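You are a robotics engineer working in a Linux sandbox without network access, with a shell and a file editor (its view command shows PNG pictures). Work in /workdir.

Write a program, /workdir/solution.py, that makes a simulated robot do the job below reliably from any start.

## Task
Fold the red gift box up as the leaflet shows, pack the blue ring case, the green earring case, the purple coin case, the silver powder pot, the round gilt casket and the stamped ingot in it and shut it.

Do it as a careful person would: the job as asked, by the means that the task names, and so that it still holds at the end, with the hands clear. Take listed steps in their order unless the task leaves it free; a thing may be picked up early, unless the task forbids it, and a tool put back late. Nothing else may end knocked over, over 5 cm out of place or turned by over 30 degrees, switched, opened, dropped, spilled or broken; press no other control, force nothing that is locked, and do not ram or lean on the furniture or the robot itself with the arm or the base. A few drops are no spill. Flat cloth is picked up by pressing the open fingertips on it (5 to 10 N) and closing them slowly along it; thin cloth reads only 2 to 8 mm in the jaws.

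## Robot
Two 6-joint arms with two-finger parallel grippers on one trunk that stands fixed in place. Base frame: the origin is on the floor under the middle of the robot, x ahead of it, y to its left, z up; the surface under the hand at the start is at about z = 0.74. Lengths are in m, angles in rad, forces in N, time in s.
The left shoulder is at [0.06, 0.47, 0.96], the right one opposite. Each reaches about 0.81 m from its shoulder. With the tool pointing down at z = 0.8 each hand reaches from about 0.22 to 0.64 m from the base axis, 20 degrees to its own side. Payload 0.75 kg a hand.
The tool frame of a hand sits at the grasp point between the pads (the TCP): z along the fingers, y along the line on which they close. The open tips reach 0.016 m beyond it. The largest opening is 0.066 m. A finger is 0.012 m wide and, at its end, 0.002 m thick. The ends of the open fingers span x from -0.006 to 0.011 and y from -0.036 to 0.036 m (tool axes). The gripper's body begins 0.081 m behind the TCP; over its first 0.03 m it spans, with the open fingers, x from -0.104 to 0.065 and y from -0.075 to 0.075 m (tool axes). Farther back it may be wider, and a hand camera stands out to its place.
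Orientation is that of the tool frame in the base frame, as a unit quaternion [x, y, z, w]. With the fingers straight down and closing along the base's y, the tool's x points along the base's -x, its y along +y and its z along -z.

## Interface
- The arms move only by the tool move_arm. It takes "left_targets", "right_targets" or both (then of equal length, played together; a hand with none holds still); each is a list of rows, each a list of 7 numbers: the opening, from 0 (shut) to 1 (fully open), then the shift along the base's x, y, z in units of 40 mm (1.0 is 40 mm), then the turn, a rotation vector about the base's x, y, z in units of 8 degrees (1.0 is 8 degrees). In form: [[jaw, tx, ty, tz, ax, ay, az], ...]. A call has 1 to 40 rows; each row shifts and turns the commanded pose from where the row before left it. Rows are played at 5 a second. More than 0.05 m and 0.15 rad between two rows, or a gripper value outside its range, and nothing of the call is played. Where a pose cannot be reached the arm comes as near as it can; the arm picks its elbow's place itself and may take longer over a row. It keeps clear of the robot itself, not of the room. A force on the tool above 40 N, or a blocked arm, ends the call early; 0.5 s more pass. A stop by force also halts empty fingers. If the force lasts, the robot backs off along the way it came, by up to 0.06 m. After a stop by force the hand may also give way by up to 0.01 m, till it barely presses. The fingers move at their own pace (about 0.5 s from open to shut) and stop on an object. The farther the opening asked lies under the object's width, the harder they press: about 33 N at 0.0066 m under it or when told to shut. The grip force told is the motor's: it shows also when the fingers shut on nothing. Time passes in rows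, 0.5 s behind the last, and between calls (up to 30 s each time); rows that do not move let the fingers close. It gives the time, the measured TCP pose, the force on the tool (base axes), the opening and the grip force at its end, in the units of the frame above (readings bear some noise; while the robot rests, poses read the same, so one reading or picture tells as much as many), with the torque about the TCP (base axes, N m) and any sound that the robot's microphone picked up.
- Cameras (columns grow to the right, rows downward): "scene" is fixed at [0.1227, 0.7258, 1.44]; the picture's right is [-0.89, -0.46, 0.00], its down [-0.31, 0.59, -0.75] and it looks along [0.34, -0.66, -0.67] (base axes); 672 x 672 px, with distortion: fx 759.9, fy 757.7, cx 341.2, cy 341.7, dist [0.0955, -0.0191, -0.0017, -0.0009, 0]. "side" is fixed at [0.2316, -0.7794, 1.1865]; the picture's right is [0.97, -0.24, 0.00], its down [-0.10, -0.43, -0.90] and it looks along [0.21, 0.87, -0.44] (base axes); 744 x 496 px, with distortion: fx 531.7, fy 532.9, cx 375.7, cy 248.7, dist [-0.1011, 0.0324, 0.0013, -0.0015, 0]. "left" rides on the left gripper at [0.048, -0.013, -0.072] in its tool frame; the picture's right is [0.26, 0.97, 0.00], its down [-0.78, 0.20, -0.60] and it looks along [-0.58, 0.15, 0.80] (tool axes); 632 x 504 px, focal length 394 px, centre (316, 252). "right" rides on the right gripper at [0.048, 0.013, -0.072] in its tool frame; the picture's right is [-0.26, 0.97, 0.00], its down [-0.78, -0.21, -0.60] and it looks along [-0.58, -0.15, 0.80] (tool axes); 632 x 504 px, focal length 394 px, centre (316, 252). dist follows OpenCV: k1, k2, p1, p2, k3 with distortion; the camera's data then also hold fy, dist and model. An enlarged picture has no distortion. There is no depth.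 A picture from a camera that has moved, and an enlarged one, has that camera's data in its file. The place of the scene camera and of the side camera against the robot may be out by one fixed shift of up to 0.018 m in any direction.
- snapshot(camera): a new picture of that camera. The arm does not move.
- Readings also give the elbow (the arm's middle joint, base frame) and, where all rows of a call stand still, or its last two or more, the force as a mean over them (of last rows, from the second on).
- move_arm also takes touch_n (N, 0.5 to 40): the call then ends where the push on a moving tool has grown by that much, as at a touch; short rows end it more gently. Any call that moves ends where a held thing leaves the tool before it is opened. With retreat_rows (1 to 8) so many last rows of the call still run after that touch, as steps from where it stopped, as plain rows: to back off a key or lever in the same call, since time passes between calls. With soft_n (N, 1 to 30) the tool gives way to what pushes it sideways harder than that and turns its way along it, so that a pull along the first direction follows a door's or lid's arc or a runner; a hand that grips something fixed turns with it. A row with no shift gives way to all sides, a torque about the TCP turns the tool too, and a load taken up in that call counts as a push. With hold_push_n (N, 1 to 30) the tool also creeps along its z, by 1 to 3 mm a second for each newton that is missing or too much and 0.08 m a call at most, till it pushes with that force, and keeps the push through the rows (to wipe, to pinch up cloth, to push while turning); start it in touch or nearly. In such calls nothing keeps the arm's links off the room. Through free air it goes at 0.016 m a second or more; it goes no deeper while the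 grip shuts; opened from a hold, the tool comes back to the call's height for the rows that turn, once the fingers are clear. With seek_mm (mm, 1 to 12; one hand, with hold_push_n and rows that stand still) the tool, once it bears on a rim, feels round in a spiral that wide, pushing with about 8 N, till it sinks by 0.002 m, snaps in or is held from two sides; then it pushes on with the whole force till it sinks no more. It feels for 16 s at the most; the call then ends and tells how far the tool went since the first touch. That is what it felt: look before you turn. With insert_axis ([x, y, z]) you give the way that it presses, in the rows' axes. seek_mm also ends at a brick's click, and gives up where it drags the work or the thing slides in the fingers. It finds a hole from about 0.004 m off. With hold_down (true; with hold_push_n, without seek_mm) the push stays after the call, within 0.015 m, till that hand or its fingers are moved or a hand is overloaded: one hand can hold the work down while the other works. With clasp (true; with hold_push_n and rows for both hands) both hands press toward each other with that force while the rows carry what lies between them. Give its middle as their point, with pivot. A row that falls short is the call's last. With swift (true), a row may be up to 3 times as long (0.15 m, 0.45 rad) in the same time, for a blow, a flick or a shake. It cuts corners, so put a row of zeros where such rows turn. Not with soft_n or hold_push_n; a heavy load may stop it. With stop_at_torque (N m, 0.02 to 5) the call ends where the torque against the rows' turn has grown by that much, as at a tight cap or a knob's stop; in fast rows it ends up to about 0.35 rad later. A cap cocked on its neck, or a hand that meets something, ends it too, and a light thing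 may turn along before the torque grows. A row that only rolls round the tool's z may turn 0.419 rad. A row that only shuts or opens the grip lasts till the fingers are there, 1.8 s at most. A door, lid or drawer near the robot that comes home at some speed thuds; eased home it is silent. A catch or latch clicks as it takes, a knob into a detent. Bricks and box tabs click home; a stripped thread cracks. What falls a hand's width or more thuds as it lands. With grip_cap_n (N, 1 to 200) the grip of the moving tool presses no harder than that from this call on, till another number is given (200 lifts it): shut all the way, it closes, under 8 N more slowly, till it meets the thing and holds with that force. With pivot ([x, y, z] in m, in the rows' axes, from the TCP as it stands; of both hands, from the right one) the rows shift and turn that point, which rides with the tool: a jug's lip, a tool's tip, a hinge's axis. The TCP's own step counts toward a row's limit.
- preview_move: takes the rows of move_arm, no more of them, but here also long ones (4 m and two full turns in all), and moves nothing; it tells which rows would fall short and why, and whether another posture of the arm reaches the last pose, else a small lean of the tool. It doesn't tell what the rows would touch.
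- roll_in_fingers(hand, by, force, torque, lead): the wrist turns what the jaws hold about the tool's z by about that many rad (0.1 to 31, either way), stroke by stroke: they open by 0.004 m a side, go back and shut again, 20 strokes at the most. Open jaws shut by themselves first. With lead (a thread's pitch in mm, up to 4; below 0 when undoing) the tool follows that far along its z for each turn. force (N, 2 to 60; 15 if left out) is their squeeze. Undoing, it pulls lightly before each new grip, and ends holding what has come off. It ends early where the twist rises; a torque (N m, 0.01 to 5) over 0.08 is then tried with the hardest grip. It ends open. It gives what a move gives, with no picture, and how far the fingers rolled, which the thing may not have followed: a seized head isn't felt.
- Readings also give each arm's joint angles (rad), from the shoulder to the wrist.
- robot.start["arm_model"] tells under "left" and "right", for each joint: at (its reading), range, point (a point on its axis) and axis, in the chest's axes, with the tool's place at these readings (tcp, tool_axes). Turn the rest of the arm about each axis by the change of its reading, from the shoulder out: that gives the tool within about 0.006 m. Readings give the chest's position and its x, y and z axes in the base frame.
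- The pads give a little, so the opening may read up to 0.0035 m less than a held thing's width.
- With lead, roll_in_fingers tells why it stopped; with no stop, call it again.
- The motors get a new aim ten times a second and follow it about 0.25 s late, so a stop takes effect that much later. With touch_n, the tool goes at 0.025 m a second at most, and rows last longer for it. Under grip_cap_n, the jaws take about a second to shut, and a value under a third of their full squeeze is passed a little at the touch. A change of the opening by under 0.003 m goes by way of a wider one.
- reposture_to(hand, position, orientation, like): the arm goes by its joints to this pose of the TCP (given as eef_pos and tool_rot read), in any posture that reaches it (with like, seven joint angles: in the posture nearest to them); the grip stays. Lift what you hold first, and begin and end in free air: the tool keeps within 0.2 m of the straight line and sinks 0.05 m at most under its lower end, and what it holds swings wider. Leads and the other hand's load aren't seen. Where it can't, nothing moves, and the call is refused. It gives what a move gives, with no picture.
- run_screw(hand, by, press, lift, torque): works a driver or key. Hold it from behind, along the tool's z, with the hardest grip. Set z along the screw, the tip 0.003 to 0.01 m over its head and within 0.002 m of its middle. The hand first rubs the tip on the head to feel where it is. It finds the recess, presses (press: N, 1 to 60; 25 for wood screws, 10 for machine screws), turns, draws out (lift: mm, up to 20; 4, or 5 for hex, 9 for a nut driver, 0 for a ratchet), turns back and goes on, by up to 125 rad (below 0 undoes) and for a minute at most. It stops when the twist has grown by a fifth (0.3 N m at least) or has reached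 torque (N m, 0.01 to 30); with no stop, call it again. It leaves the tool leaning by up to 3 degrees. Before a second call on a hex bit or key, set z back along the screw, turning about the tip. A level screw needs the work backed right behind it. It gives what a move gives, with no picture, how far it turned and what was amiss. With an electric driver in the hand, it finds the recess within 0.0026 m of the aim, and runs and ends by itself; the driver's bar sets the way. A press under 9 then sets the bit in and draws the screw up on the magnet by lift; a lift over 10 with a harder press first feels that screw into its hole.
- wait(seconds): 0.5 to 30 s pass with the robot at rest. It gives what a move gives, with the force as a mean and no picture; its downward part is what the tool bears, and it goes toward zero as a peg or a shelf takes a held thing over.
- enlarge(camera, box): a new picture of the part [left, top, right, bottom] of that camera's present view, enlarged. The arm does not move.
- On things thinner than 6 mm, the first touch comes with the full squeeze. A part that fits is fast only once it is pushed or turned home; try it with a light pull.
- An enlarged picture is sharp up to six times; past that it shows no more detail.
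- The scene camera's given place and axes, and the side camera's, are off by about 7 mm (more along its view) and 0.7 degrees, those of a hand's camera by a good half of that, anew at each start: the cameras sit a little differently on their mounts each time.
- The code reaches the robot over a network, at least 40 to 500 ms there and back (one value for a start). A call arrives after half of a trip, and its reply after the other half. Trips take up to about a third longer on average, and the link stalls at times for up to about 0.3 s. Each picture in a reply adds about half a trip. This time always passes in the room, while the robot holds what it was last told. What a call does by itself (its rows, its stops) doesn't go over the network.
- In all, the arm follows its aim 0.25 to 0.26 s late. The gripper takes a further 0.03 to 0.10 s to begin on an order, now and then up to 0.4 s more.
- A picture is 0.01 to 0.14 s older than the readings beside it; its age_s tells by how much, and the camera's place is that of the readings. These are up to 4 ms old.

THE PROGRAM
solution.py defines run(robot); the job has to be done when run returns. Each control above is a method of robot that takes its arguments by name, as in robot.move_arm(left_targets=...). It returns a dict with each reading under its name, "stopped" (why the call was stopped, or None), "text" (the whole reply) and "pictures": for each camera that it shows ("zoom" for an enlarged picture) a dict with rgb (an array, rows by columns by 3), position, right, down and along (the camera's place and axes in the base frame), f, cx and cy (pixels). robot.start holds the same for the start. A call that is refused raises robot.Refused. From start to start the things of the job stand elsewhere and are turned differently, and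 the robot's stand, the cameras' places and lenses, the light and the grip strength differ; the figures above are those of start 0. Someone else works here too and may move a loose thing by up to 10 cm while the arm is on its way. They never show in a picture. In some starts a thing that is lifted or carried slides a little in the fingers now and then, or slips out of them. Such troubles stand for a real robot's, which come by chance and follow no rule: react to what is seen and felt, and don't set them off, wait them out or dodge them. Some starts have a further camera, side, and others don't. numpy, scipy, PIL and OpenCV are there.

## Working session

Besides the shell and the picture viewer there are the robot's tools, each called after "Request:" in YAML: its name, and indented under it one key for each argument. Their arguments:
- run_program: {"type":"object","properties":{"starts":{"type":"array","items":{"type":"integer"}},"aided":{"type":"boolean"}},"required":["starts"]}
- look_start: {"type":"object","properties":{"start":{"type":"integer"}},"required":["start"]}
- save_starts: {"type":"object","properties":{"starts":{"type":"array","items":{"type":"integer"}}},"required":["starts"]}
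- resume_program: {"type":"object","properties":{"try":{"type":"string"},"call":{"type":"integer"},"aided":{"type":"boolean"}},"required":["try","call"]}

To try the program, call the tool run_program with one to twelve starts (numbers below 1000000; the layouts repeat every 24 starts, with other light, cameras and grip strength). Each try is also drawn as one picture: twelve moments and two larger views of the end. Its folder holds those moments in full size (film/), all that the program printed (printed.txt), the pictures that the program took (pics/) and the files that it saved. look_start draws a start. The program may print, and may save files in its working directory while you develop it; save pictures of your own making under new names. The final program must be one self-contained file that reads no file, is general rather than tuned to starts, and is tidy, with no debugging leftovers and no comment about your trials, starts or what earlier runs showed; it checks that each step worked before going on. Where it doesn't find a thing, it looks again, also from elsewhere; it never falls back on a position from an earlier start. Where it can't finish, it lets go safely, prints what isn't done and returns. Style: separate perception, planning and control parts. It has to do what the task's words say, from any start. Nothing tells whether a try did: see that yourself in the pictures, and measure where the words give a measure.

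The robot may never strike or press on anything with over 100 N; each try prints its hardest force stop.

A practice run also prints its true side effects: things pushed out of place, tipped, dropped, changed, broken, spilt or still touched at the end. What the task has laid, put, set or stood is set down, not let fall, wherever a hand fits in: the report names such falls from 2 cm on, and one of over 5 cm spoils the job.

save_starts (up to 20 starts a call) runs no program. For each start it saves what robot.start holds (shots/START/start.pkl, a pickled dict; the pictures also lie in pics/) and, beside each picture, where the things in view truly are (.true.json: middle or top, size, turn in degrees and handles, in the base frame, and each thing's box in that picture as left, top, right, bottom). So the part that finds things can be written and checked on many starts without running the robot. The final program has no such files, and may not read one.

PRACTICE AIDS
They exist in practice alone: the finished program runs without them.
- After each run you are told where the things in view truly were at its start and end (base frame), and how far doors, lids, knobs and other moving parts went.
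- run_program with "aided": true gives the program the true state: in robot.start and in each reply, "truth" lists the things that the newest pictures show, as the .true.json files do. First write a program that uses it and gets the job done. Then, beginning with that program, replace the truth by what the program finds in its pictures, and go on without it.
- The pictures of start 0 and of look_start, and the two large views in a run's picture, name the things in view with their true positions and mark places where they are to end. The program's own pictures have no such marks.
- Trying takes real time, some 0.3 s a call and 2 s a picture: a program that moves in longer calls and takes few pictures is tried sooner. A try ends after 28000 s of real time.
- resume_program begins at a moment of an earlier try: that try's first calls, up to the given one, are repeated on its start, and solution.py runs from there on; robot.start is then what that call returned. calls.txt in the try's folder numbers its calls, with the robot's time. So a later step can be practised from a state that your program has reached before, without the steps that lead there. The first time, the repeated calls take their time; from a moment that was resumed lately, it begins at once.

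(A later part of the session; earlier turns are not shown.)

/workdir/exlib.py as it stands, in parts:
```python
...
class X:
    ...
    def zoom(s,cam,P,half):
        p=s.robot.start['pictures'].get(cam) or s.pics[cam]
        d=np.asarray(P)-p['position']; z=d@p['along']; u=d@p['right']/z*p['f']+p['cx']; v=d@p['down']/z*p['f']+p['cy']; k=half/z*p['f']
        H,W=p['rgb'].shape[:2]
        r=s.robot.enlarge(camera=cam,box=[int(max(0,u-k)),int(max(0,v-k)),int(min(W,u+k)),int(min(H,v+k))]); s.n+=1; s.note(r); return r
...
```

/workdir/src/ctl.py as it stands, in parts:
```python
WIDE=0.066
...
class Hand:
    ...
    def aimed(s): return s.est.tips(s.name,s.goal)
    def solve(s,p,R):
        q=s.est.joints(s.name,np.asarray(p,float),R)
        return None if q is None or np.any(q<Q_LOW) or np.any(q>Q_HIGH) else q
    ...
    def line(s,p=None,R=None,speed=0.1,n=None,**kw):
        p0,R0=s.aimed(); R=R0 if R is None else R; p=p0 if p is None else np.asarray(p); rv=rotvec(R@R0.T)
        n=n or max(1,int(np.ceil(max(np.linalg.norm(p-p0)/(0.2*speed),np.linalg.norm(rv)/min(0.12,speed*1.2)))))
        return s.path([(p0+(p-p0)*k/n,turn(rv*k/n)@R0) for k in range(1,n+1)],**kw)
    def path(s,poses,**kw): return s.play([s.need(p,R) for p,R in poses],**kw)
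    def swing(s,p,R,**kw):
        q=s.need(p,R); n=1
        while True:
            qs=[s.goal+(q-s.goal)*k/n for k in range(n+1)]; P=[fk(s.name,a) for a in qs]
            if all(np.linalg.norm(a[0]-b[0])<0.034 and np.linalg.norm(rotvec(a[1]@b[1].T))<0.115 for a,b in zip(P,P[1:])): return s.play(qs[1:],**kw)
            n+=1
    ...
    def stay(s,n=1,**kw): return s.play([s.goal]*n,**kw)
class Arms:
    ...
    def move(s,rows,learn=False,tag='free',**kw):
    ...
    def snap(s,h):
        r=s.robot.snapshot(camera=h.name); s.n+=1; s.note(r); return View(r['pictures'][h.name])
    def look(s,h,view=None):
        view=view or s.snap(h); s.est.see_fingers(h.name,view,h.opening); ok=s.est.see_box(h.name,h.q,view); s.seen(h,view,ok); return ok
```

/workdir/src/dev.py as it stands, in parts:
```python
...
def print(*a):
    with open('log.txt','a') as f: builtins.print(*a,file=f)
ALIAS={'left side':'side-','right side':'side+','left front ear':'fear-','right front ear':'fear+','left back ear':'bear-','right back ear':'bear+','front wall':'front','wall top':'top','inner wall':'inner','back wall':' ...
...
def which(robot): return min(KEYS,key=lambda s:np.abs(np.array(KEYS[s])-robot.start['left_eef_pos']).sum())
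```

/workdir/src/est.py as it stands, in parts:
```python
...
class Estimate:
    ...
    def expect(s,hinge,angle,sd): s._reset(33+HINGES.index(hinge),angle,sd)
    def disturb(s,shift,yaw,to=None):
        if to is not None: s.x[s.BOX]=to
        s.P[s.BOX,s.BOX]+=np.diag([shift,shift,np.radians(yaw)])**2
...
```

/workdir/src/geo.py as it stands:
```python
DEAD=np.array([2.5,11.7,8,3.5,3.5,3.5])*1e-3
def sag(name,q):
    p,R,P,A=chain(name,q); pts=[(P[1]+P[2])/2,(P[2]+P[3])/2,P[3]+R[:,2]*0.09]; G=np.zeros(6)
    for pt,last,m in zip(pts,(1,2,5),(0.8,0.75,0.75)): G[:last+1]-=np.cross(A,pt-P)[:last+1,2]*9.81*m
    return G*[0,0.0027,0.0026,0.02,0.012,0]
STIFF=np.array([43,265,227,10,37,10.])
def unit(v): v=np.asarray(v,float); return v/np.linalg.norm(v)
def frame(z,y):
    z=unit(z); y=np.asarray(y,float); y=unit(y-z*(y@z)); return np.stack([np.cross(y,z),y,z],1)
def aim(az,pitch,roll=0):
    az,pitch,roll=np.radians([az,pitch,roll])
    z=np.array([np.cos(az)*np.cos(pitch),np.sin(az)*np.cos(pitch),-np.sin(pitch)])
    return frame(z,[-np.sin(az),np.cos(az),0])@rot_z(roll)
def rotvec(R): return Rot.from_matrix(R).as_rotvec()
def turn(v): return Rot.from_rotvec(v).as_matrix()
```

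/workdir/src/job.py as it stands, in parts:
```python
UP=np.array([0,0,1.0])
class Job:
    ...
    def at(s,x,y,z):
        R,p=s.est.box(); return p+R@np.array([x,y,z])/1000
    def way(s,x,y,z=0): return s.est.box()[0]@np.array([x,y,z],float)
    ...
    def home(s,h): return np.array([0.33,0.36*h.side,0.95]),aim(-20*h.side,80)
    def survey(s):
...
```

```bash
cd /workdir && cat src/est.py src/ctl.py
```

```text
HINGES=NAMES[1:]
TIP=np.array([0.0031,0,0.016])
def table_map(views,res=0.004,x=(0.1,0.8),y=(-0.5,0.55)):
    """Evidence of red on the table's plane: above 0 red, under 0 something else."""
    X,Y=np.meshgrid(np.arange(*x,res),np.arange(*y,res),indexing='ij'); P=np.stack([X,Y,np.full_like(X,TABLE+THICK/1000)],-1); total=np.zeros(X.shape,np.float32)
    for v in views:
        uv=v.pixels(P); total+=v.inside(uv)*v.sample(np.where(v.blind,0,np.where(v.red,1,-1)),uv)
    return np.clip(total,-1,1),np.array([x[0],y[0]])
def find_blank(views,res=0.004):
    """Place and turn of the flat blank, and the share of its area that was seen red."""
    seen,origin=table_map(views,res); m=80; seen=np.pad(seen,m); best=(-np.inf,)
    for yaw in np.radians(np.arange(-180,180,3)):
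        mask=np.zeros((2*m+1,2*m+1),np.float32)
        for _,_,_,polys in PANELS.values():
            for poly in polys: cv2.fillConvexPoly(mask,np.round(((np.array(poly)/1000@rot_z(yaw)[:2,:2].T)/res+m)[:,::-1]*8).astype(np.int32),1.0,shift=3)
        score=cv2.matchTemplate(seen,mask,cv2.TM_CCORR); i=np.unravel_index(score.argmax(),score.shape)
        if score[i]>best[0]: best=(score[i],np.r_[origin+np.array(i)*res,yaw],score[i]/mask.sum())
    return best[1],best[2]
class Estimate:
    """Kalman filter over both arms' calibration, the box's place and its hinge angles."""
    ARM={'left':slice(0,15),'right':slice(15,30)}; BOX=slice(30,33); FOLD=slice(33,None)
    def __init__(s):
        arm=[.015,.01,.01,.05,.03,.04]+[.008]*3+[.004]*3+[.004]*3
        s.x=np.zeros(33+len(HINGES)); s.P=np.diag(np.r_[arm,arm,.015,.015,.05,[0.05]*len(HINGES)]**2); s.last={}; s.fingers=set()
    def tool(s,h,q,x=None):
        c=(s.x if x is None else x)[s.ARM[h]]; p,R=fk(h,q+c[:6]); return p+c[12:],R
    def tips(s,h,q):
        p,R=s.tool(h,q); return p+R@TIP,R
    def joints(s,h,p,R):
        c=s.x[s.ARM[h]]; q=ik(h,p-R@TIP-c[12:],R); return None if q is None else q-c[:6]
    def mount(s,h,x=None):
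        c=(s.x if x is None else x)[s.ARM[h]]; k=1 if h=='left' else -1
        R=Rot.from_matrix([[0.2562*k,-0.7758,-0.5766],[0.9666,0.2056*k,0.1527*k],[0,-0.5965,0.8026]]).as_matrix()
        return R@turn(c[6:9]),np.array([0.048,-0.013*k,-0.072])+c[9:12]
    def camera(s,h,q,x=None):
        p,R=s.tool(h,q,x); Rm,pm=s.mount(h,x); return R@Rm,p+R@pm
    def box(s,x=None):
        b=(s.x if x is None else x)[s.BOX]; return rot_z(b[2]),np.array([b[0],b[1],TABLE])
    def angles(s): return dict(zip(HINGES,s.x[s.FOLD]))
    def _reset(s,i,value,sd):
        s.x[i]=value; s.P[i,:]=0; s.P[:,i]=0; s.P[i,i]=sd**2
    def expect(s,hinge,angle,sd): s._reset(33+HINGES.index(hinge),angle,sd)
    def disturb(s,shift,yaw,to=None):
        if to is not None: s.x[s.BOX]=to
        s.P[s.BOX,s.BOX]+=np.diag([shift,shift,np.radians(yaw)])**2
    def _slope(s,f,x):
        z=f(x); return z,np.stack([(f(x+d)-z)*1e6 for d in np.eye(len(x))*1e-6],1)
    def _absorb(s,f,noise,fit,least):
        z0,H=s._slope(f,s.x); S=H@s.P@H.T+np.diag(noise)**2; z,C,hits,sought=fit(z0,np.linalg.cholesky(S))
        far=float((z-z0)@np.linalg.solve(S,z-z0)); s.info=(hits,sought,round(far,1))
        if not least(hits,sought): return False
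        gain=np.linalg.inv(C)-np.linalg.inv(S); pull=np.linalg.solve(C,z-z0); x=s.x
        for _ in range(3):
            zi,H=s._slope(f,x); S=H@s.P@H.T+np.diag(noise)**2; K=s.P@H.T@np.linalg.inv(S); C=np.linalg.inv(gain+np.linalg.inv(S)); zi=zi+H@(s.x-x)
            x=s.x+K@C@(pull-gain@(zi-z0))
        s.x=x; s.P=s.P-K@(S-C)@K.T; s.P=(s.P+s.P.T)/2
        return True
    def see_fingers(s,h,view,opening):
        R0,p0=s.mount(h); cam=lambda z:(R0@turn(z[:3]),z[3:])
        def f(x): R,p=s.mount(h,x); return np.r_[rotvec(R0.T@R),p]
        def match(z,reach):
            misfit,sought=match_fingers(view,cam(z),opening,reach); return(lambda z:misfit(cam(z))),sought
        def fit(z0,root):
            if h in s.fingers: return robust_fit(match,z0,root,reaches=(6,3,2))
            return robust_fit(match,z0,root,np.linalg.solve(root,np.r_[0,0,0,finger_shift(view,(R0,p0),opening)]),(9,6,4,3,2))
        if s._absorb(f,[0.001]*3+[0.0002]*3,fit,lambda hits,sought:hits>=30): s.fingers.add(h)
    def see_box(s,h,q,view):
        i=s.ARM[h].start+12; way=min(1.0,np.linalg.norm(q-s.last.get(h,q))); s.last[h]=q; s.P[i:i+3,i:i+3]+=np.eye(3)*way*0.0007**2
        def relative(x):
            R,p=s.camera(h,q,x); RB,pB=s.box(x); return RB.T@R,RB.T@(p-pB)
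        R0,p0=relative(s.x); split=lambda z:((R0@turn(z[:3]),z[3:6]),dict(zip(HINGES,z[6:])))
        def f(x): R,p=relative(x); return np.r_[rotvec(R0.T@R),p,x[s.FOLD]]
        def match(z,reach):
            misfit,sought=match_card(view,*split(z),reach); return(lambda z:misfit(*split(z))),sought
        def fit(z0,root):
            S=root@root.T; wide=np.sqrt(np.trace(S[:3,:3]))+np.sqrt(np.trace(S[3:6,3:6]))/0.2
            tries=[robust_fit(match,z0,root)]
            if wide>0.04:
                z=z0+np.r_[coarse_turn(view,(R0,p0),panel_poses(s.angles())),np.zeros(len(z0)-3)]
                tries.append(robust_fit(match,z0,root,np.linalg.solve(root,z-z0),(24,16,12,9,6,4,3,2)))
            best=max(tries,key=lambda t:t[2]); s.shown=split(best[0]); return best
        return s._absorb(f,[0.003]*3+[0.0006]*3+[0.03]*len(HINGES),fit,lambda hits,sought:hits>=40 and hits>0.5*sought)
WIDE=0.066
class Failed(Exception): pass
class Hand:
    """Turns wanted fingertip poses into rows, allowing for sag, joint friction and the push asked for."""
    def __init__(s,name,est):
        s.name=name; s.est=est; s.side=1 if name=='left' else -1; s.sense=np.zeros(6); s.bias=np.zeros(6); s.gap=WIDE; s.load=np.zeros(6)
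    def read(s,r):
        s.raw=(np.array(r[s.name+'_eef_pos']),Rot.from_quat(r[s.name+'_tool_rot']).as_matrix())
        q=ik(s.name,*s.raw); joints=np.delete(r[s.name+'_joint angles'],2); s.q=joints if q is None or np.abs(q-joints).max()>0.05 else q
        s.F=np.array(r[s.name+'_contact_force']); s.T=np.array(r[s.name+'_wrist_torque']); s.opening=r[s.name+'_opening']; s.grip=r[s.name+'_finger_force']
    def now(s): return s.est.tips(s.name,s.q)
    def aimed(s): return s.est.tips(s.name,s.goal)
    def solve(s,p,R):
        q=s.est.joints(s.name,np.asarray(p,float),R)
        return None if q is None or np.any(q<Q_LOW) or np.any(q>Q_HIGH) else q
    def need(s,p,R):
        q=s.solve(p,R)
        if q is None: raise Failed(f'the {s.name} hand cannot reach {np.round(p,3)}')
        return q
    def line(s,p=None,R=None,speed=0.1,n=None,**kw):
        p0,R0=s.aimed(); R=R0 if R is None else R; p=p0 if p is None else np.asarray(p); rv=rotvec(R@R0.T)
        n=n or max(1,int(np.ceil(max(np.linalg.norm(p-p0)/(0.2*speed),np.linalg.norm(rv)/min(0.12,speed*1.2)))))
        return s.path([(p0+(p-p0)*k/n,turn(rv*k/n)@R0) for k in range(1,n+1)],**kw)
    def path(s,poses,**kw): return s.play([s.need(p,R) for p,R in poses],**kw)
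    def swing(s,p,R,**kw):
        q=s.need(p,R); n=1
        while True:
            qs=[s.goal+(q-s.goal)*k/n for k in range(n+1)]; P=[fk(s.name,a) for a in qs]
            if all(np.linalg.norm(a[0]-b[0])<0.034 and np.linalg.norm(rotvec(a[1]@b[1].T))<0.115 for a,b in zip(P,P[1:])): return s.play(qs[1:],**kw)
            n+=1
    def play(s,qs,gap=None,push=None,at=None):
        """push: the force that the hand is to exert by the last row; at: where it acts."""
        if gap is not None: s.gap=gap
        w0=w1=s.load; rows=[]
        if push is not None:
            p,R=s.est.tips(s.name,qs[-1]); w1=np.r_[push,np.cross(p if at is None else at,push)]
            w=w0+(w1-w0)*(k+1)/len(qs); tcp=s.est.tool(s.name,q)[0]
            s.sense=np.clip(s.sense+(q-s.goal)/0.0005,-1,1); s.goal=q
            p,R=fk(s.name,q+DEAD*s.sense-sag(s.name,q)-s.bias+jac(s.name,q).T@np.r_[w[:3],w[3:]-np.cross(tcp,w[:3])]/STIFF)
            dp=p-s.cmd[0]; rv=rotvec(R@s.cmd[1].T); m=int(max(np.linalg.norm(dp)/0.049,np.linalg.norm(rv)/0.148))+1
            rows+=[[float(np.clip(s.gap/WIDE,0,1)),*(dp/m/0.04).tolist(),*(rv/m/np.radians(8)).tolist()]]*m; s.cmd=(p,R)
        s.load=w1
        return rows
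    def stay(s,n=1,**kw): return s.play([s.goal]*n,**kw)
class Arms:
    def __init__(s,robot,est):
        s.robot=robot; s.est=est; s.left=Hand('left',est); s.right=Hand('right',est); s.hands=(s.left,s.right); s.n=0; s.T={}; s.read(robot.start)
        for h in s.hands: h.goal=h.q; h.cmd=h.raw
    def read(s,r):
        s.r=r; s.note(r)
        for h in s.hands: h.read(r)
    def repose(s,h,p,R):
        q=h.need(p,R); q0=h.q; h.cmd=fk(h.name,q)
        s.read(s.robot.reposture_to(hand=h.name,position=h.cmd[0].tolist(),orientation=Rot.from_matrix(h.cmd[1]).as_quat().tolist(),like=np.insert(q,2,0).tolist())); s.n+=1
        h.goal=q; h.sense=np.sign(q-q0); h.load=np.zeros(6); s.report(h,'free')
    def move(s,rows,learn=False,tag='free',**kw):
        m=max(map(len,rows.values()))
        rows={h:r+[[r[-1][0],0,0,0,0,0,0]]*(m-len(r)) for h,r in rows.items()}
        for i in range(0,m,40):
            s.read(s.robot.move_arm(**{h.name+'_targets':r[i:i+40] for h,r in rows.items()},**kw)); s.n+=1
            if s.r['stopped']: break
        for h in rows:
            s.report(h,tag)
            if s.r['stopped']: h.cmd=h.raw; h.goal=h.q; h.load=np.zeros(6)
            elif learn: h.bias=h.bias+0.7*np.clip(h.q-h.goal,-0.03,0.03)
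        return s.r
    def snap(s,h):
        r=s.robot.snapshot(camera=h.name); s.n+=1; s.note(r); return View(r['pictures'][h.name])
    def look(s,h,view=None):
        view=view or s.snap(h); s.est.see_fingers(h.name,view,h.opening); ok=s.est.see_box(h.name,h.q,view); s.seen(h,view,ok); return ok
```

```bash
cd /workdir && cat src/job.py src/dev.py e7.py mk.sh lg.sh mz.py
```

```text
UP=np.array([0,0,1.0])
class Job:
    def __init__(s,robot):
        s.robot=robot; s.est=Estimate(); s.arms=Arms(robot,s.est); s.left,s.right=s.arms.hands
    def at(s,x,y,z):
        R,p=s.est.box(); return p+R@np.array([x,y,z])/1000
    def way(s,x,y,z=0): return s.est.box()[0]@np.array([x,y,z],float)
    def viewpoint(s,h,point,distance,R):
        Rm,pm=s.est.mount(h.name); return point-R@Rm[:,2]*distance-R@(pm-TIP),R
    def home(s,h): return np.array([0.33,0.36*h.side,0.95]),aim(-20*h.side,80)
    def survey(s):
        A,E=s.arms,s.est; pics=s.robot.start['pictures']
        E.x[E.BOX],share=find_blank([View(p) for p in pics.values()]); print('blank',E.x[E.BOX],share)
        for h in A.hands: A.repose(h,*s.home(h))
        for az,pitch,roll,far in((45,75,0,.27),(75,62,45,.24),(20,62,-60,.24),(45,88,60,.22)):
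            rows={}
            for h in A.hands:
                k=-h.side; rows[h]=h.swing(*s.viewpoint(h,s.at(0,180 if k<0 else -70,0),far,aim(az*k,pitch,roll*k)))
            A.move(rows,learn=True)
            for h in A.hands: A.look(h)
import builtins,json,time,pickle,base64
np.set_printoptions(precision=4,suppress=True,linewidth=200)
def print(*a):
    with open('log.txt','a') as f: builtins.print(*a,file=f)
ALIAS={'left side':'side-','right side':'side+','left front ear':'fear-','right front ear':'fear+','left back ear':'bear-','right back ear':'bear+','front wall':'front','wall top':'top','inner wall':'inner','back wall':'back','lid':'lid','left lid wing':'wing-','right lid wing':'wing+','lid flap':'flap'}
def _note(s,r):
    for t in r.get('truth',[]): s.T[t['name'].replace('red gift box ','')]=t
    if 'truth' in r: s.last=r['truth']
def _true(s):
    L=getattr(s,'last',[]); b=[t for t in L if t['name']=='red gift box']
    return ' '.join(f"{ALIAS[t['name'][13:]]}={t['now']:.0f}" for t in L if 'now' in t and abs(t['now'])>0.7 and t['name'][13:] in ALIAS)+''.join(f" B{t['centre']},{t['yaw']:.0f},t{t['tilt']}" for t in b)
def _report(s,h,tag):
    p,R=h.aimed(); pn,Rn=h.now(); qc=ik(h.name,*h.cmd); RB,pB=s.est.box()
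    with open('data.jsonl','a') as f: f.write(json.dumps(dict(h=h.name,tag=tag,goal=h.goal.tolist(),qc=None if qc is None else qc.tolist(),q=h.q.tolist(),sense=h.sense.tolist(),F=h.F.tolist(),T=h.T.tolist(),t=s.r['t'],load=h.load.tolist()))+'\n')
    f=lambda v,k=1:'['+' '.join(f'{a:.{k}f}' for a in v)+']'
    if tag!='free': print(f"#{s.n} {tag} {h.name[0]} e{f(RB.T@(pn-p)*1000)} r{f(RB.T@np.degrees(rotvec(Rn@R.T)))} F{f(RB.T@h.F,0)} o{h.opening*1000:.1f} g{h.grip:.0f} |",_true(s))
    for l in s.r['text'].split('\n'):
        if not l.startswith(('t:','left_','right_','chest','left joints','right joints','stops so far')): print('   TEXT',l[:200])
def _seen(s,h,view,ok):
    E=s.est; b=E.x[E.BOX]
    print(f'#{s.n} look {h.name[0]}',ok,E.info,f'B[{b[0]:.4f} {b[1]:.4f} {np.degrees(b[2]):.1f}]',' '.join(f'{k}={a:.0f}' for k,a in E.angles().items() if abs(a)>0.7),'|',_true(s))
    cam,ang=E.shown; im=view.rgb.copy()
    for p in outline(view,cam,panel_poses(ang))[1]: cv2.circle(im,tuple(np.round(p*16).astype(int).tolist()),14,(0,255,255),-1,cv2.LINE_AA,4)
    cv2.imwrite(f'ov_{s.n:03d}_{h.name}.jpg',im[:,:,::-1])
def _zoom(s,cam,P,half):
    if cam not in s.robot.start['pictures']: return
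    p=s.robot.start['pictures'][cam]
    d=np.asarray(P)-p['position']; z=d@p['along']; u=d@p['right']/z*p['f']+p['cx']; v=d@p['down']/z*p['f']+p['cy']; k=half/z*p['f']
    H,W=p['rgb'].shape[:2]
    r=s.robot.enlarge(camera=cam,box=[int(max(0,u-k)),int(max(0,v-k)),int(min(W,u+k)),int(min(H,v+k))]); s.n+=1; s.note(r); return r
Arms.note=_note;Arms.report=_report;Arms.zoom=_zoom;Arms.seen=_seen
KEYS={0: [0.3268, 0.1336, 0.9996], 1: [0.3229, 0.1442, 1.0485], 2: [0.3979, 0.2885, 1.0736], 3: [0.344, 0.074, 0.9979], 4: [0.3329, 0.1167, 1.016], 5: [0.3923, 0.1407, 0.9776], 6: [0.4352, 0.2692, 0.9967], 7: [0.3402, 0.0934, 1.0222], 8: [0.4315, 0.3505, 1.0445], 9: [0.3302, 0.1257, 1.0545], 10: [0.3354, 0.1098, 0.9993], 11: [0.3738, 0.1856, 0.9681], 12: [0.3305, 0.1244, 1.0437], 13: [0.2841, 0.0487, 1.0396], 14: [0.2737, 0.0919, 1.0631], 15: [0.2673, 0.1114, 1.0687], 16: [0.267, 0.1112, 1.0713], 17: [0.3266, 0.1328, 1.0021], 18: [0.3771, 0.178, 0.9736], 19: [0.3414, 0.0886, 1.0153], 20: [0.3289, 0.128, 0.994], 21: [0.3246, 0.1394, 0.9998], 22: [0.3741, 0.1848, 1.0186], 23: [0.365, 0.2027, 0.9985], 24: [0.3676, 0.1979, 1.0268], 25: [0.3695, 0.1943, 1.0158], 26: [0.3646, 0.2039, 1.0377], 27: [0.3439, 0.0742, 1.0095], 28: [0.3335, 0.1148, 1.0322], 29: [0.3812, 0.1691, 0.9858], 30: [0.3767, 0.1791, 0.9975], 31: [0.3365, 0.1067, 0.9913], 32: [0.3948, 0.3421, 1.0567], 33: [0.3158, 0.1584, 1.0281], 34: [0.2774, 0.0823, 1.0675], 35: [0.3576, 0.2158, 0.9926], 36: [0.3492, 0.6863, 0.9757], 37: [0.3474, 0.0575, 0.9977], 38: [0.3305, 0.1231, 0.9993], 39: [0.338, 0.1014, 1.0116]}
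def which(robot): return min(KEYS,key=lambda s:np.abs(np.array(KEYS[s])-robot.start['left_eef_pos']).sum())
def lift(J,h,name,crease,u,w,lean,F,N,stages,extra=1.5,a=0.008):
    A,E=J.arms,J.est; u=J.way(*u); c=J.at(*crease,3); axis=np.cross(u,UP)
    hx=axis*np.sign(axis@(np.array([0.06,0.47*h.side,0])-c)); pivot=c-u*a
    def pose(phi,gap,up=0.0):
        lam=np.radians(lean); z=-UP*np.cos(lam)-hx*np.sin(lam); x=hx*np.cos(lam)-UP*np.sin(lam); R0=np.stack([x,np.cross(z,x),z],1)
        T=turn(axis*np.radians(phi)); return pivot+T@(u*(gap/2+0.0009)-x*0.005*np.sign(lean))+UP*(up+0.0009*abs(np.sin(np.radians(phi)))),T@R0
    gap=min(WIDE,w+a+0.006); phi=-np.degrees(0.003/gap)-extra
    while any(h.solve(p+0.012*unit((p-[0.06,0.47*h.side,0])*[1,1,0]),R) is None for p,R in(pose(phi,gap),pose(42,gap),pose(phi,gap,0.07))):
        lean+=3
        if lean>42: print('== no reach',name); return
    print('==',name,h.name,'lean',lean,'F',F,'N',N,'extra',extra)
    A.move({h:h.swing(*pose(phi,gap,0.07),gap=gap)},learn=True); A.move({h:h.line(*pose(phi,gap,0.05))},learn=True); A.look(h)
    c=J.at(*crease,3); pivot=c-u*a
    A.move({h:h.line(*pose(phi,gap,0.008),speed=0.05)},learn=True)
    A.move({h:h.line(*pose(phi,gap),n=3)+h.stay(3,push=-UP*F,at=pivot+u*0.008)},tag='press')
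    grip=w+a; ok=True
    for k,(top,guess) in enumerate(stages):
        if k:
            grip=guess; gap=min(WIDE,grip+0.012)
            A.move({h:h.line(*pose(phi,gap),n=2,gap=gap)+h.path([pose(p,gap) for p in np.linspace(phi,0,8)[1:]],push=-UP*F,at=pivot)},tag='back'); phi=0
        A.move({h:h.line(*pose(phi,grip),n=3,gap=0)+h.stay(3)},grip_cap_n=N,tag='shut')
        grip=h.opening
        for mid in(top/5,top*3/5,top):
            if k==0 and grip<w-0.012: ok=False; break
            A.move({h:h.path([pose(p,grip) for p in np.linspace(phi,mid,5)[1:]],push=-UP*F,at=c-u*0.022)},tag=f'turn{mid:.0f}'); phi=mid; grip=h.opening
        if not ok: break
        A.zoom('side',c,0.09); A.snap(h)
    A.move({h:h.stay(3,push=-UP*3,at=pivot)+h.stay(3,gap=0.04)})
    A.move({h:h.line(h.aimed()[0]-h.aimed()[1][:,2]*0.07,push=np.zeros(3))},tag='out')
    E.disturb(0.008,2)
    if name in ('side-','side+','wing-','wing+','flap','inner'):
        k=[n for n in ALIAS if ALIAS[n]==name][0]
        if k in A.T: E.expect(name,A.T[k]['now'],3)
    A.move({h:h.line(h.aimed()[0]+UP*0.04)}); A.look(h)
    A.move({h:h.swing(*J.home(h))})
def run(robot):
    J=Job(robot); J.survey(); A=J.arms; k=which(robot); L,R=A.hands
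    A.move({h:h.swing(*J.home(h)) for h in A.hands})
    F,N,extra={10:(24,10,1.5),17:(24,14,1.5),3:(18,7,3),20:(28,12,3)}[k]
    st=[(40,0),(40,0.049),(30,0.038)]
    lift(J,R,'side+',(96.6,-30),(1,0),0.0464,10,F,N,st,extra)
    lift(J,R,'side-',(-96.6,-20),(-1,0),0.0464,10,F,N,st,extra)
    lift(J,L,'wing-',(-92,195),(-1,0),0.0385,10,F,N,[(40,0),(40,0.042),(30,0.033)],extra)
#!/bin/bash
cd /workdir; cat src/kin.py src/geo.py src/card.py src/est.py src/ctl.py src/job.py src/dev.py $1 > solution.py; python3 -c "import ast;ast.parse(open('solution.py').read())"
#!/bin/bash
# lg.sh RUN START [from-pattern]
f=$(ls -d /workdir/runs/$1_start$2)/log.txt
awk -v p="${3:-==}" 'index($0,p){on=1} on' $f | sed -e 's/(the readings are from after the stop)//; s/ [a-z+-]*=-\?1\b//g; s/,t0$//' | cut -c1-170
import sys,glob,os,subprocess
from util import *
d=subprocess.check_output('/workdir/last.sh').decode().strip()
args=sys.argv[1:]
cols=3;size=440;g=0.8;kinds=['zoom'];sel=None
for a in args:
    k,v=a.split('=')
    if k=='d': d=glob.glob(f'/workdir/runs/{v}*')[0]
    if k=='c': cols=int(v)
    if k=='s': size=int(v)
    if k=='g': g=float(v)
    if k=='k': kinds=v.split(',')
    if k=='i': sel=eval(v)
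fs=sorted(f for f in glob.glob(d+'/pics/*.png') if f.split('_')[-1][:-4] in kinds and not os.path.basename(f).startswith('000'))
if kinds==['film']: fs=sorted(glob.glob(d+'/film/*.png'))
print(len(fs),'pics')
if sel is not None: fs=[fs[i] for i in sel if i<len(fs)]
ims=[]
for f in fs:
    i=cv2.imread(f)[:,:,::-1]; k=size/max(i.shape[:2]); i=cv2.resize(i,None,fx=k,fy=k,interpolation=cv2.INTER_AREA)
    i=(255*(i/255.)**g).astype(np.uint8); cv2.putText(i,os.path.basename(f)[:-4],(4,16),0,0.5,(0,0,255),1); ims.append(i)
save('/workdir/tmp/m.png',montage(ims,cols))
```

View /workdir/start0/pics/000_scene.png

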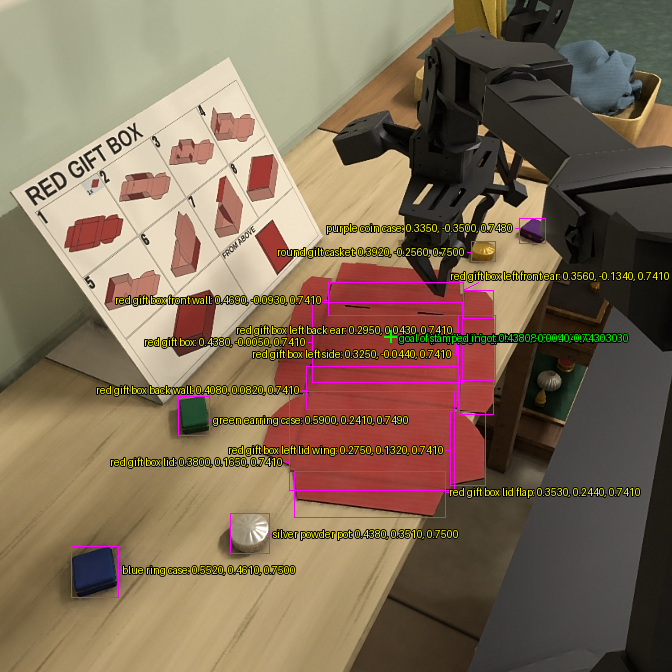

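```bash
cd /workdir && ls runs tmp | head -100; cat shots/0/pics/*scene*.true.json 2>/dev/null | head -c 5000; ls shots/0 shots/0/pics
```

```text
runs:
003_start0
004_start1
005_start1
006_start15
007_start1
007_start4
008_start1
008_start6
009_start1
009_start11
009_start12
009_start22
010_start10
010_start15
010_start17
011_start1
011_start11
011_start15
012_start10
012_start17
012_start20
012_start3

tmp:
cal.pkl
cal1.txt
cal10.png
cal15.png
cal17.png
m.png
m2.png
{"time_s": 0.0, "things": [{"name": "red gift box", "centre": [0.438, -0.005, 0.741], "size": [0.193, 0.138, 0.003], "yaw": 19.0, "tilt": 0, "foot_top_z": [0.74, 0.743], "box": [312, 302, 462, 382]}, {"name": "blue ring case", "centre": [0.552, 0.461, 0.75], "size": [0.038, 0.038, 0.02], "yaw": 47.0, "tilt": 0, "foot_top_z": [0.74, 0.76], "box": [71, 546, 118, 597]}, {"name": "red gift box inside", "top": [0.438, -0.004, 0.743], "size": [0.166, 0.101], "yaw": 19.0}, {"name": "green earring case", "centre": [0.59, 0.241, 0.749], "size": [0.046, 0.032, 0.018], "yaw": -49.0, "tilt": 0, "foot_top_z": [0.74, 0.758], "box": [178, 396, 209, 435]}, {"name": "purple coin case", "centre": [0.335, -0.35, 0.748], "size": [0.04, 0.04, 0.016], "yaw": 166.0, "tilt": 0, "foot_top_z": [0.74, 0.756], "box": [519, 218, 545, 243]}, {"name": "silver powder pot", "centre": [0.438, 0.351, 0.75], "size": [0.04, 0.04, 0.02], "yaw": -133.0, "tilt": 0, "foot_top_z": [0.74, 0.76], "box": [230, 513, 269, 553]}, {"name": "round gilt casket", "centre": [0.392, -0.256, 0.75], "size": [0.037, 0.037, 0.02], "yaw": -58.0, "tilt": 0, "foot_top_z": [0.74, 0.76], "box": [471, 241, 495, 261]}, {"name": "stamped ingot", "centre": [0.494, -0.247, 0.748], "size": [0.05, 0.024, 0.016], "yaw": -142.0, "tilt": 0, "foot_top_z": [0.74, 0.756]}, {"name":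 "red gift box left front ear", "centre": [0.356, -0.134, 0.741], "handles": [[0.372, -0.153, 0.741]], "moves": "turns", "axis": [-0.95, -0.33, 0.0], "pivot": [0.346, -0.107, 0.741], "now": -0.0, "shut_open": [90.0, 0.0], "box": [463, 290, 493, 318]}, {"name": "red gift box left side", "centre": [0.325, -0.044, 0.741], "moves": "turns", "axis": [-0.33, 0.95, 0.0], "pivot": [0.347, -0.037, 0.741], "now": 0.0, "shut_open": [90.0, 0.0], "box": [458, 315, 495, 385]}, {"name": "red gift box left lid wing", "centre": [0.275, 0.132, 0.741], "handles": [[0.259, 0.138, 0.741]], "moves": "turns", "axis": [-0.33, 0.95, 0.0], "pivot": [0.293, 0.135, 0.741], "now": 0.0, "shut_open": [90.0, 0.0], "box": [450, 411, 485, 485]}, {"name": "red gift box lid", "centre": [0.38, 0.165, 0.741], "moves": "turns", "axis": [0.95, 0.33, 0.0], "pivot": [0.401, 0.105, 0.741], "now": -0.0, "shut_open": [90.0, 0.0], "box": [289, 391, 454, 490]}, {"name": "red gift box left back ear", "centre": [0.295, 0.043, 0.741], "handles": [[0.297, 0.065, 0.741]], "moves": "turns", "axis": [0.95, 0.33, 0.0], "pivot": [0.303, 0.018, 0.741], "now": 0.0, "shut_open": [90.0, 0.0], "box": [459, 380, 493, 414]}, {"name": "red gift box back wall", "centre": [0.408, 0.082, 0.741], "moves": "turns", "axis": [0.95, 0.33, 0.0], "pivot": [0.416, 0.06, 0.741], "now": -0.0, "shut_open": [90.0, 0.0], "box": [306, 366, 458, 409]}, {"name": "red gift box lid flap", "centre": [0.353, 0.244, 0.741], "handles": [[0.349, 0.255, 0.741]], "moves": "turns", "axis": [0.95, 0.33, 0.0], "pivot": [0.359, 0.226, 0.741], "now": 0.0, "shut_open": [90.0, 0.0], "box": [294, 471, 445, 517]}, {"name": "red gift box front wall", "centre": [0.469, -0.093, 0.741], "moves": "turns", "axis": [-0.95, -0.33, 0.0], "pivot": [0.461, -0.071, 0.741], "now": -0.0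, "shut_open": [90.0, 0.0], "box": [328, 282, 463, 315]}]}shots/0:
pics
start.pkl

shots/0/pics:
000_left.json
000_left.png
000_left.true.json
000_right.json
000_right.png
000_right.true.json
000_scene.json
000_scene.png
000_scene.true.json
000_side.json
000_side.png
000_side.true.json
```

```bash
cd /workdir && sed -i 's/^STIFF=.*/STIFF=np.array([80,265,290,66,150,14.])/' src/geo.py && cat > e8.py <<'EOF'
def lift(J,h,name,crease,u,w,lean,F,N,stages,extra=1.5,a=0.008):
    A,E=J.arms,J.est; u=J.way(*u); c=J.at(*crease,3); axis=np.cross(u,UP)
    hx=axis*np.sign(axis@(np.array([0.06,0.47*h.side,0])-c)); pivot=c-u*a
    def pose(phi,gap,up=0.0):
        lam=np.radians(lean); z=-UP*np.cos(lam)-hx*np.sin(lam); x=hx*np.cos(lam)-UP*np.sin(lam); R0=np.stack([x,np.cross(z,x),z],1)
        T=turn(axis*np.radians(phi)); return pivot+T@(u*(gap/2+0.0009)-x*0.005*np.sign(lean))+UP*(up+0.0009*abs(np.sin(np.radians(phi)))),T@R0
    gap=min(WIDE,w+a+0.006); phi=-np.degrees(0.003/gap)-extra
    while any(h.solve(p+0.012*unit((p-[0.06,0.47*h.side,0])*[1,1,0]),R) is None for p,R in(pose(phi,gap),pose(45,gap),pose(phi,gap,0.07))):
        lean+=3
        if lean>42: print('== no reach',name); return
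    print('==',name,h.name,'lean',lean,'F',F,'N',N,'extra',extra)
    A.move({h:h.swing(*pose(phi,gap,0.07),gap=gap)},learn=True); A.move({h:h.line(*pose(phi,gap,0.05))},learn=True); A.look(h)
    c=J.at(*crease,3); pivot=c-u*a
    A.move({h:h.line(*pose(phi,gap,0.008),speed=0.05)},learn=True)
    A.move({h:h.line(*pose(phi,gap),n=3)+h.stay(3,push=-UP*F,at=pivot+u*0.008)},tag='press')
    grip=w+a; ok=True
    for k,top in enumerate(stages):
        if k:
            gap=min(WIDE,w+a+0.003); grip=h.opening
            A.move({h:h.line(*pose(phi,gap),n=3,gap=gap)+h.path([pose(p,gap) for p in np.linspace(phi,0,8)[1:]],push=-UP*F,at=pivot)},tag='back'); phi=0
        if top<0:
            top=-top
            A.move({h:h.line(*pose(phi,grip),n=3,gap=0)+h.stay(3)},grip_cap_n=N,tag='shut'); grip=h.opening
            A.move({h:h.path([pose(p,grip) for p in np.linspace(phi,top,8)[1:]],push=-UP*F,at=c-u*0.012)},tag=f'turn{top:.0f}'); phi=top
            A.move({h:h.line(*pose(phi,0.008),n=4)+h.stay(4)},grip_cap_n=30,tag='squeeze')
            A.zoom('side',c,0.09); A.snap(h); continue
        A.move({h:h.line(*pose(phi,grip),n=3,gap=0)+h.stay(3)},grip_cap_n=N,tag='shut')
        grip=h.opening
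        for mid in(top/3,top):
            if k==0 and grip<w-0.012: ok=False; break
            A.move({h:h.path([pose(p,grip) for p in np.linspace(phi,mid,6)[1:]],push=-UP*F,at=c-u*0.022)},tag=f'turn{mid:.0f}'); phi=mid; grip=h.opening
        if not ok: break
        A.zoom('side',c,0.09)
    A.move({h:h.stay(3,push=-UP*3,at=pivot)+h.line(*pose(phi,0.055,0.003),n=4,gap=0.055)},tag='open')
    A.move({h:h.line(h.aimed()[0]-h.aimed()[1][:,2]*0.07,push=np.zeros(3))},tag='out')
    E.disturb(0.008,2)
    k=[n for n in ALIAS if ALIAS[n]==name][0]
    if k in A.T: E.expect(name,A.T[k]['now'],3)
    A.move({h:h.line(h.aimed()[0]+UP*0.04)}); A.look(h)
    A.move({h:h.swing(*J.home(h))})
def run(robot):
    J=Job(robot); J.survey(); A=J.arms; k=which(robot); L,R=A.hands
    A.move({h:h.swing(*J.home(h)) for h in A.hands})
    F,N,extra,st={10:(24,12,1.5,[45,45,-40]),17:(24,14,1.5,[45,45,45,-40]),3:(24,13,1.0,[40,40,-25]),20:(28,14,1.5,[45,45,-45,-45])}[k]
    lift(J,R,'side-',(-96.6,-20),(-1,0),0.0464,10,F,N,st,extra)
    lift(J,L,'wing-',(-92,195),(-1,0),0.0385,10,F,N,st,extra)
EOF
./mk.sh e8.py
```

```text
(no output)
```

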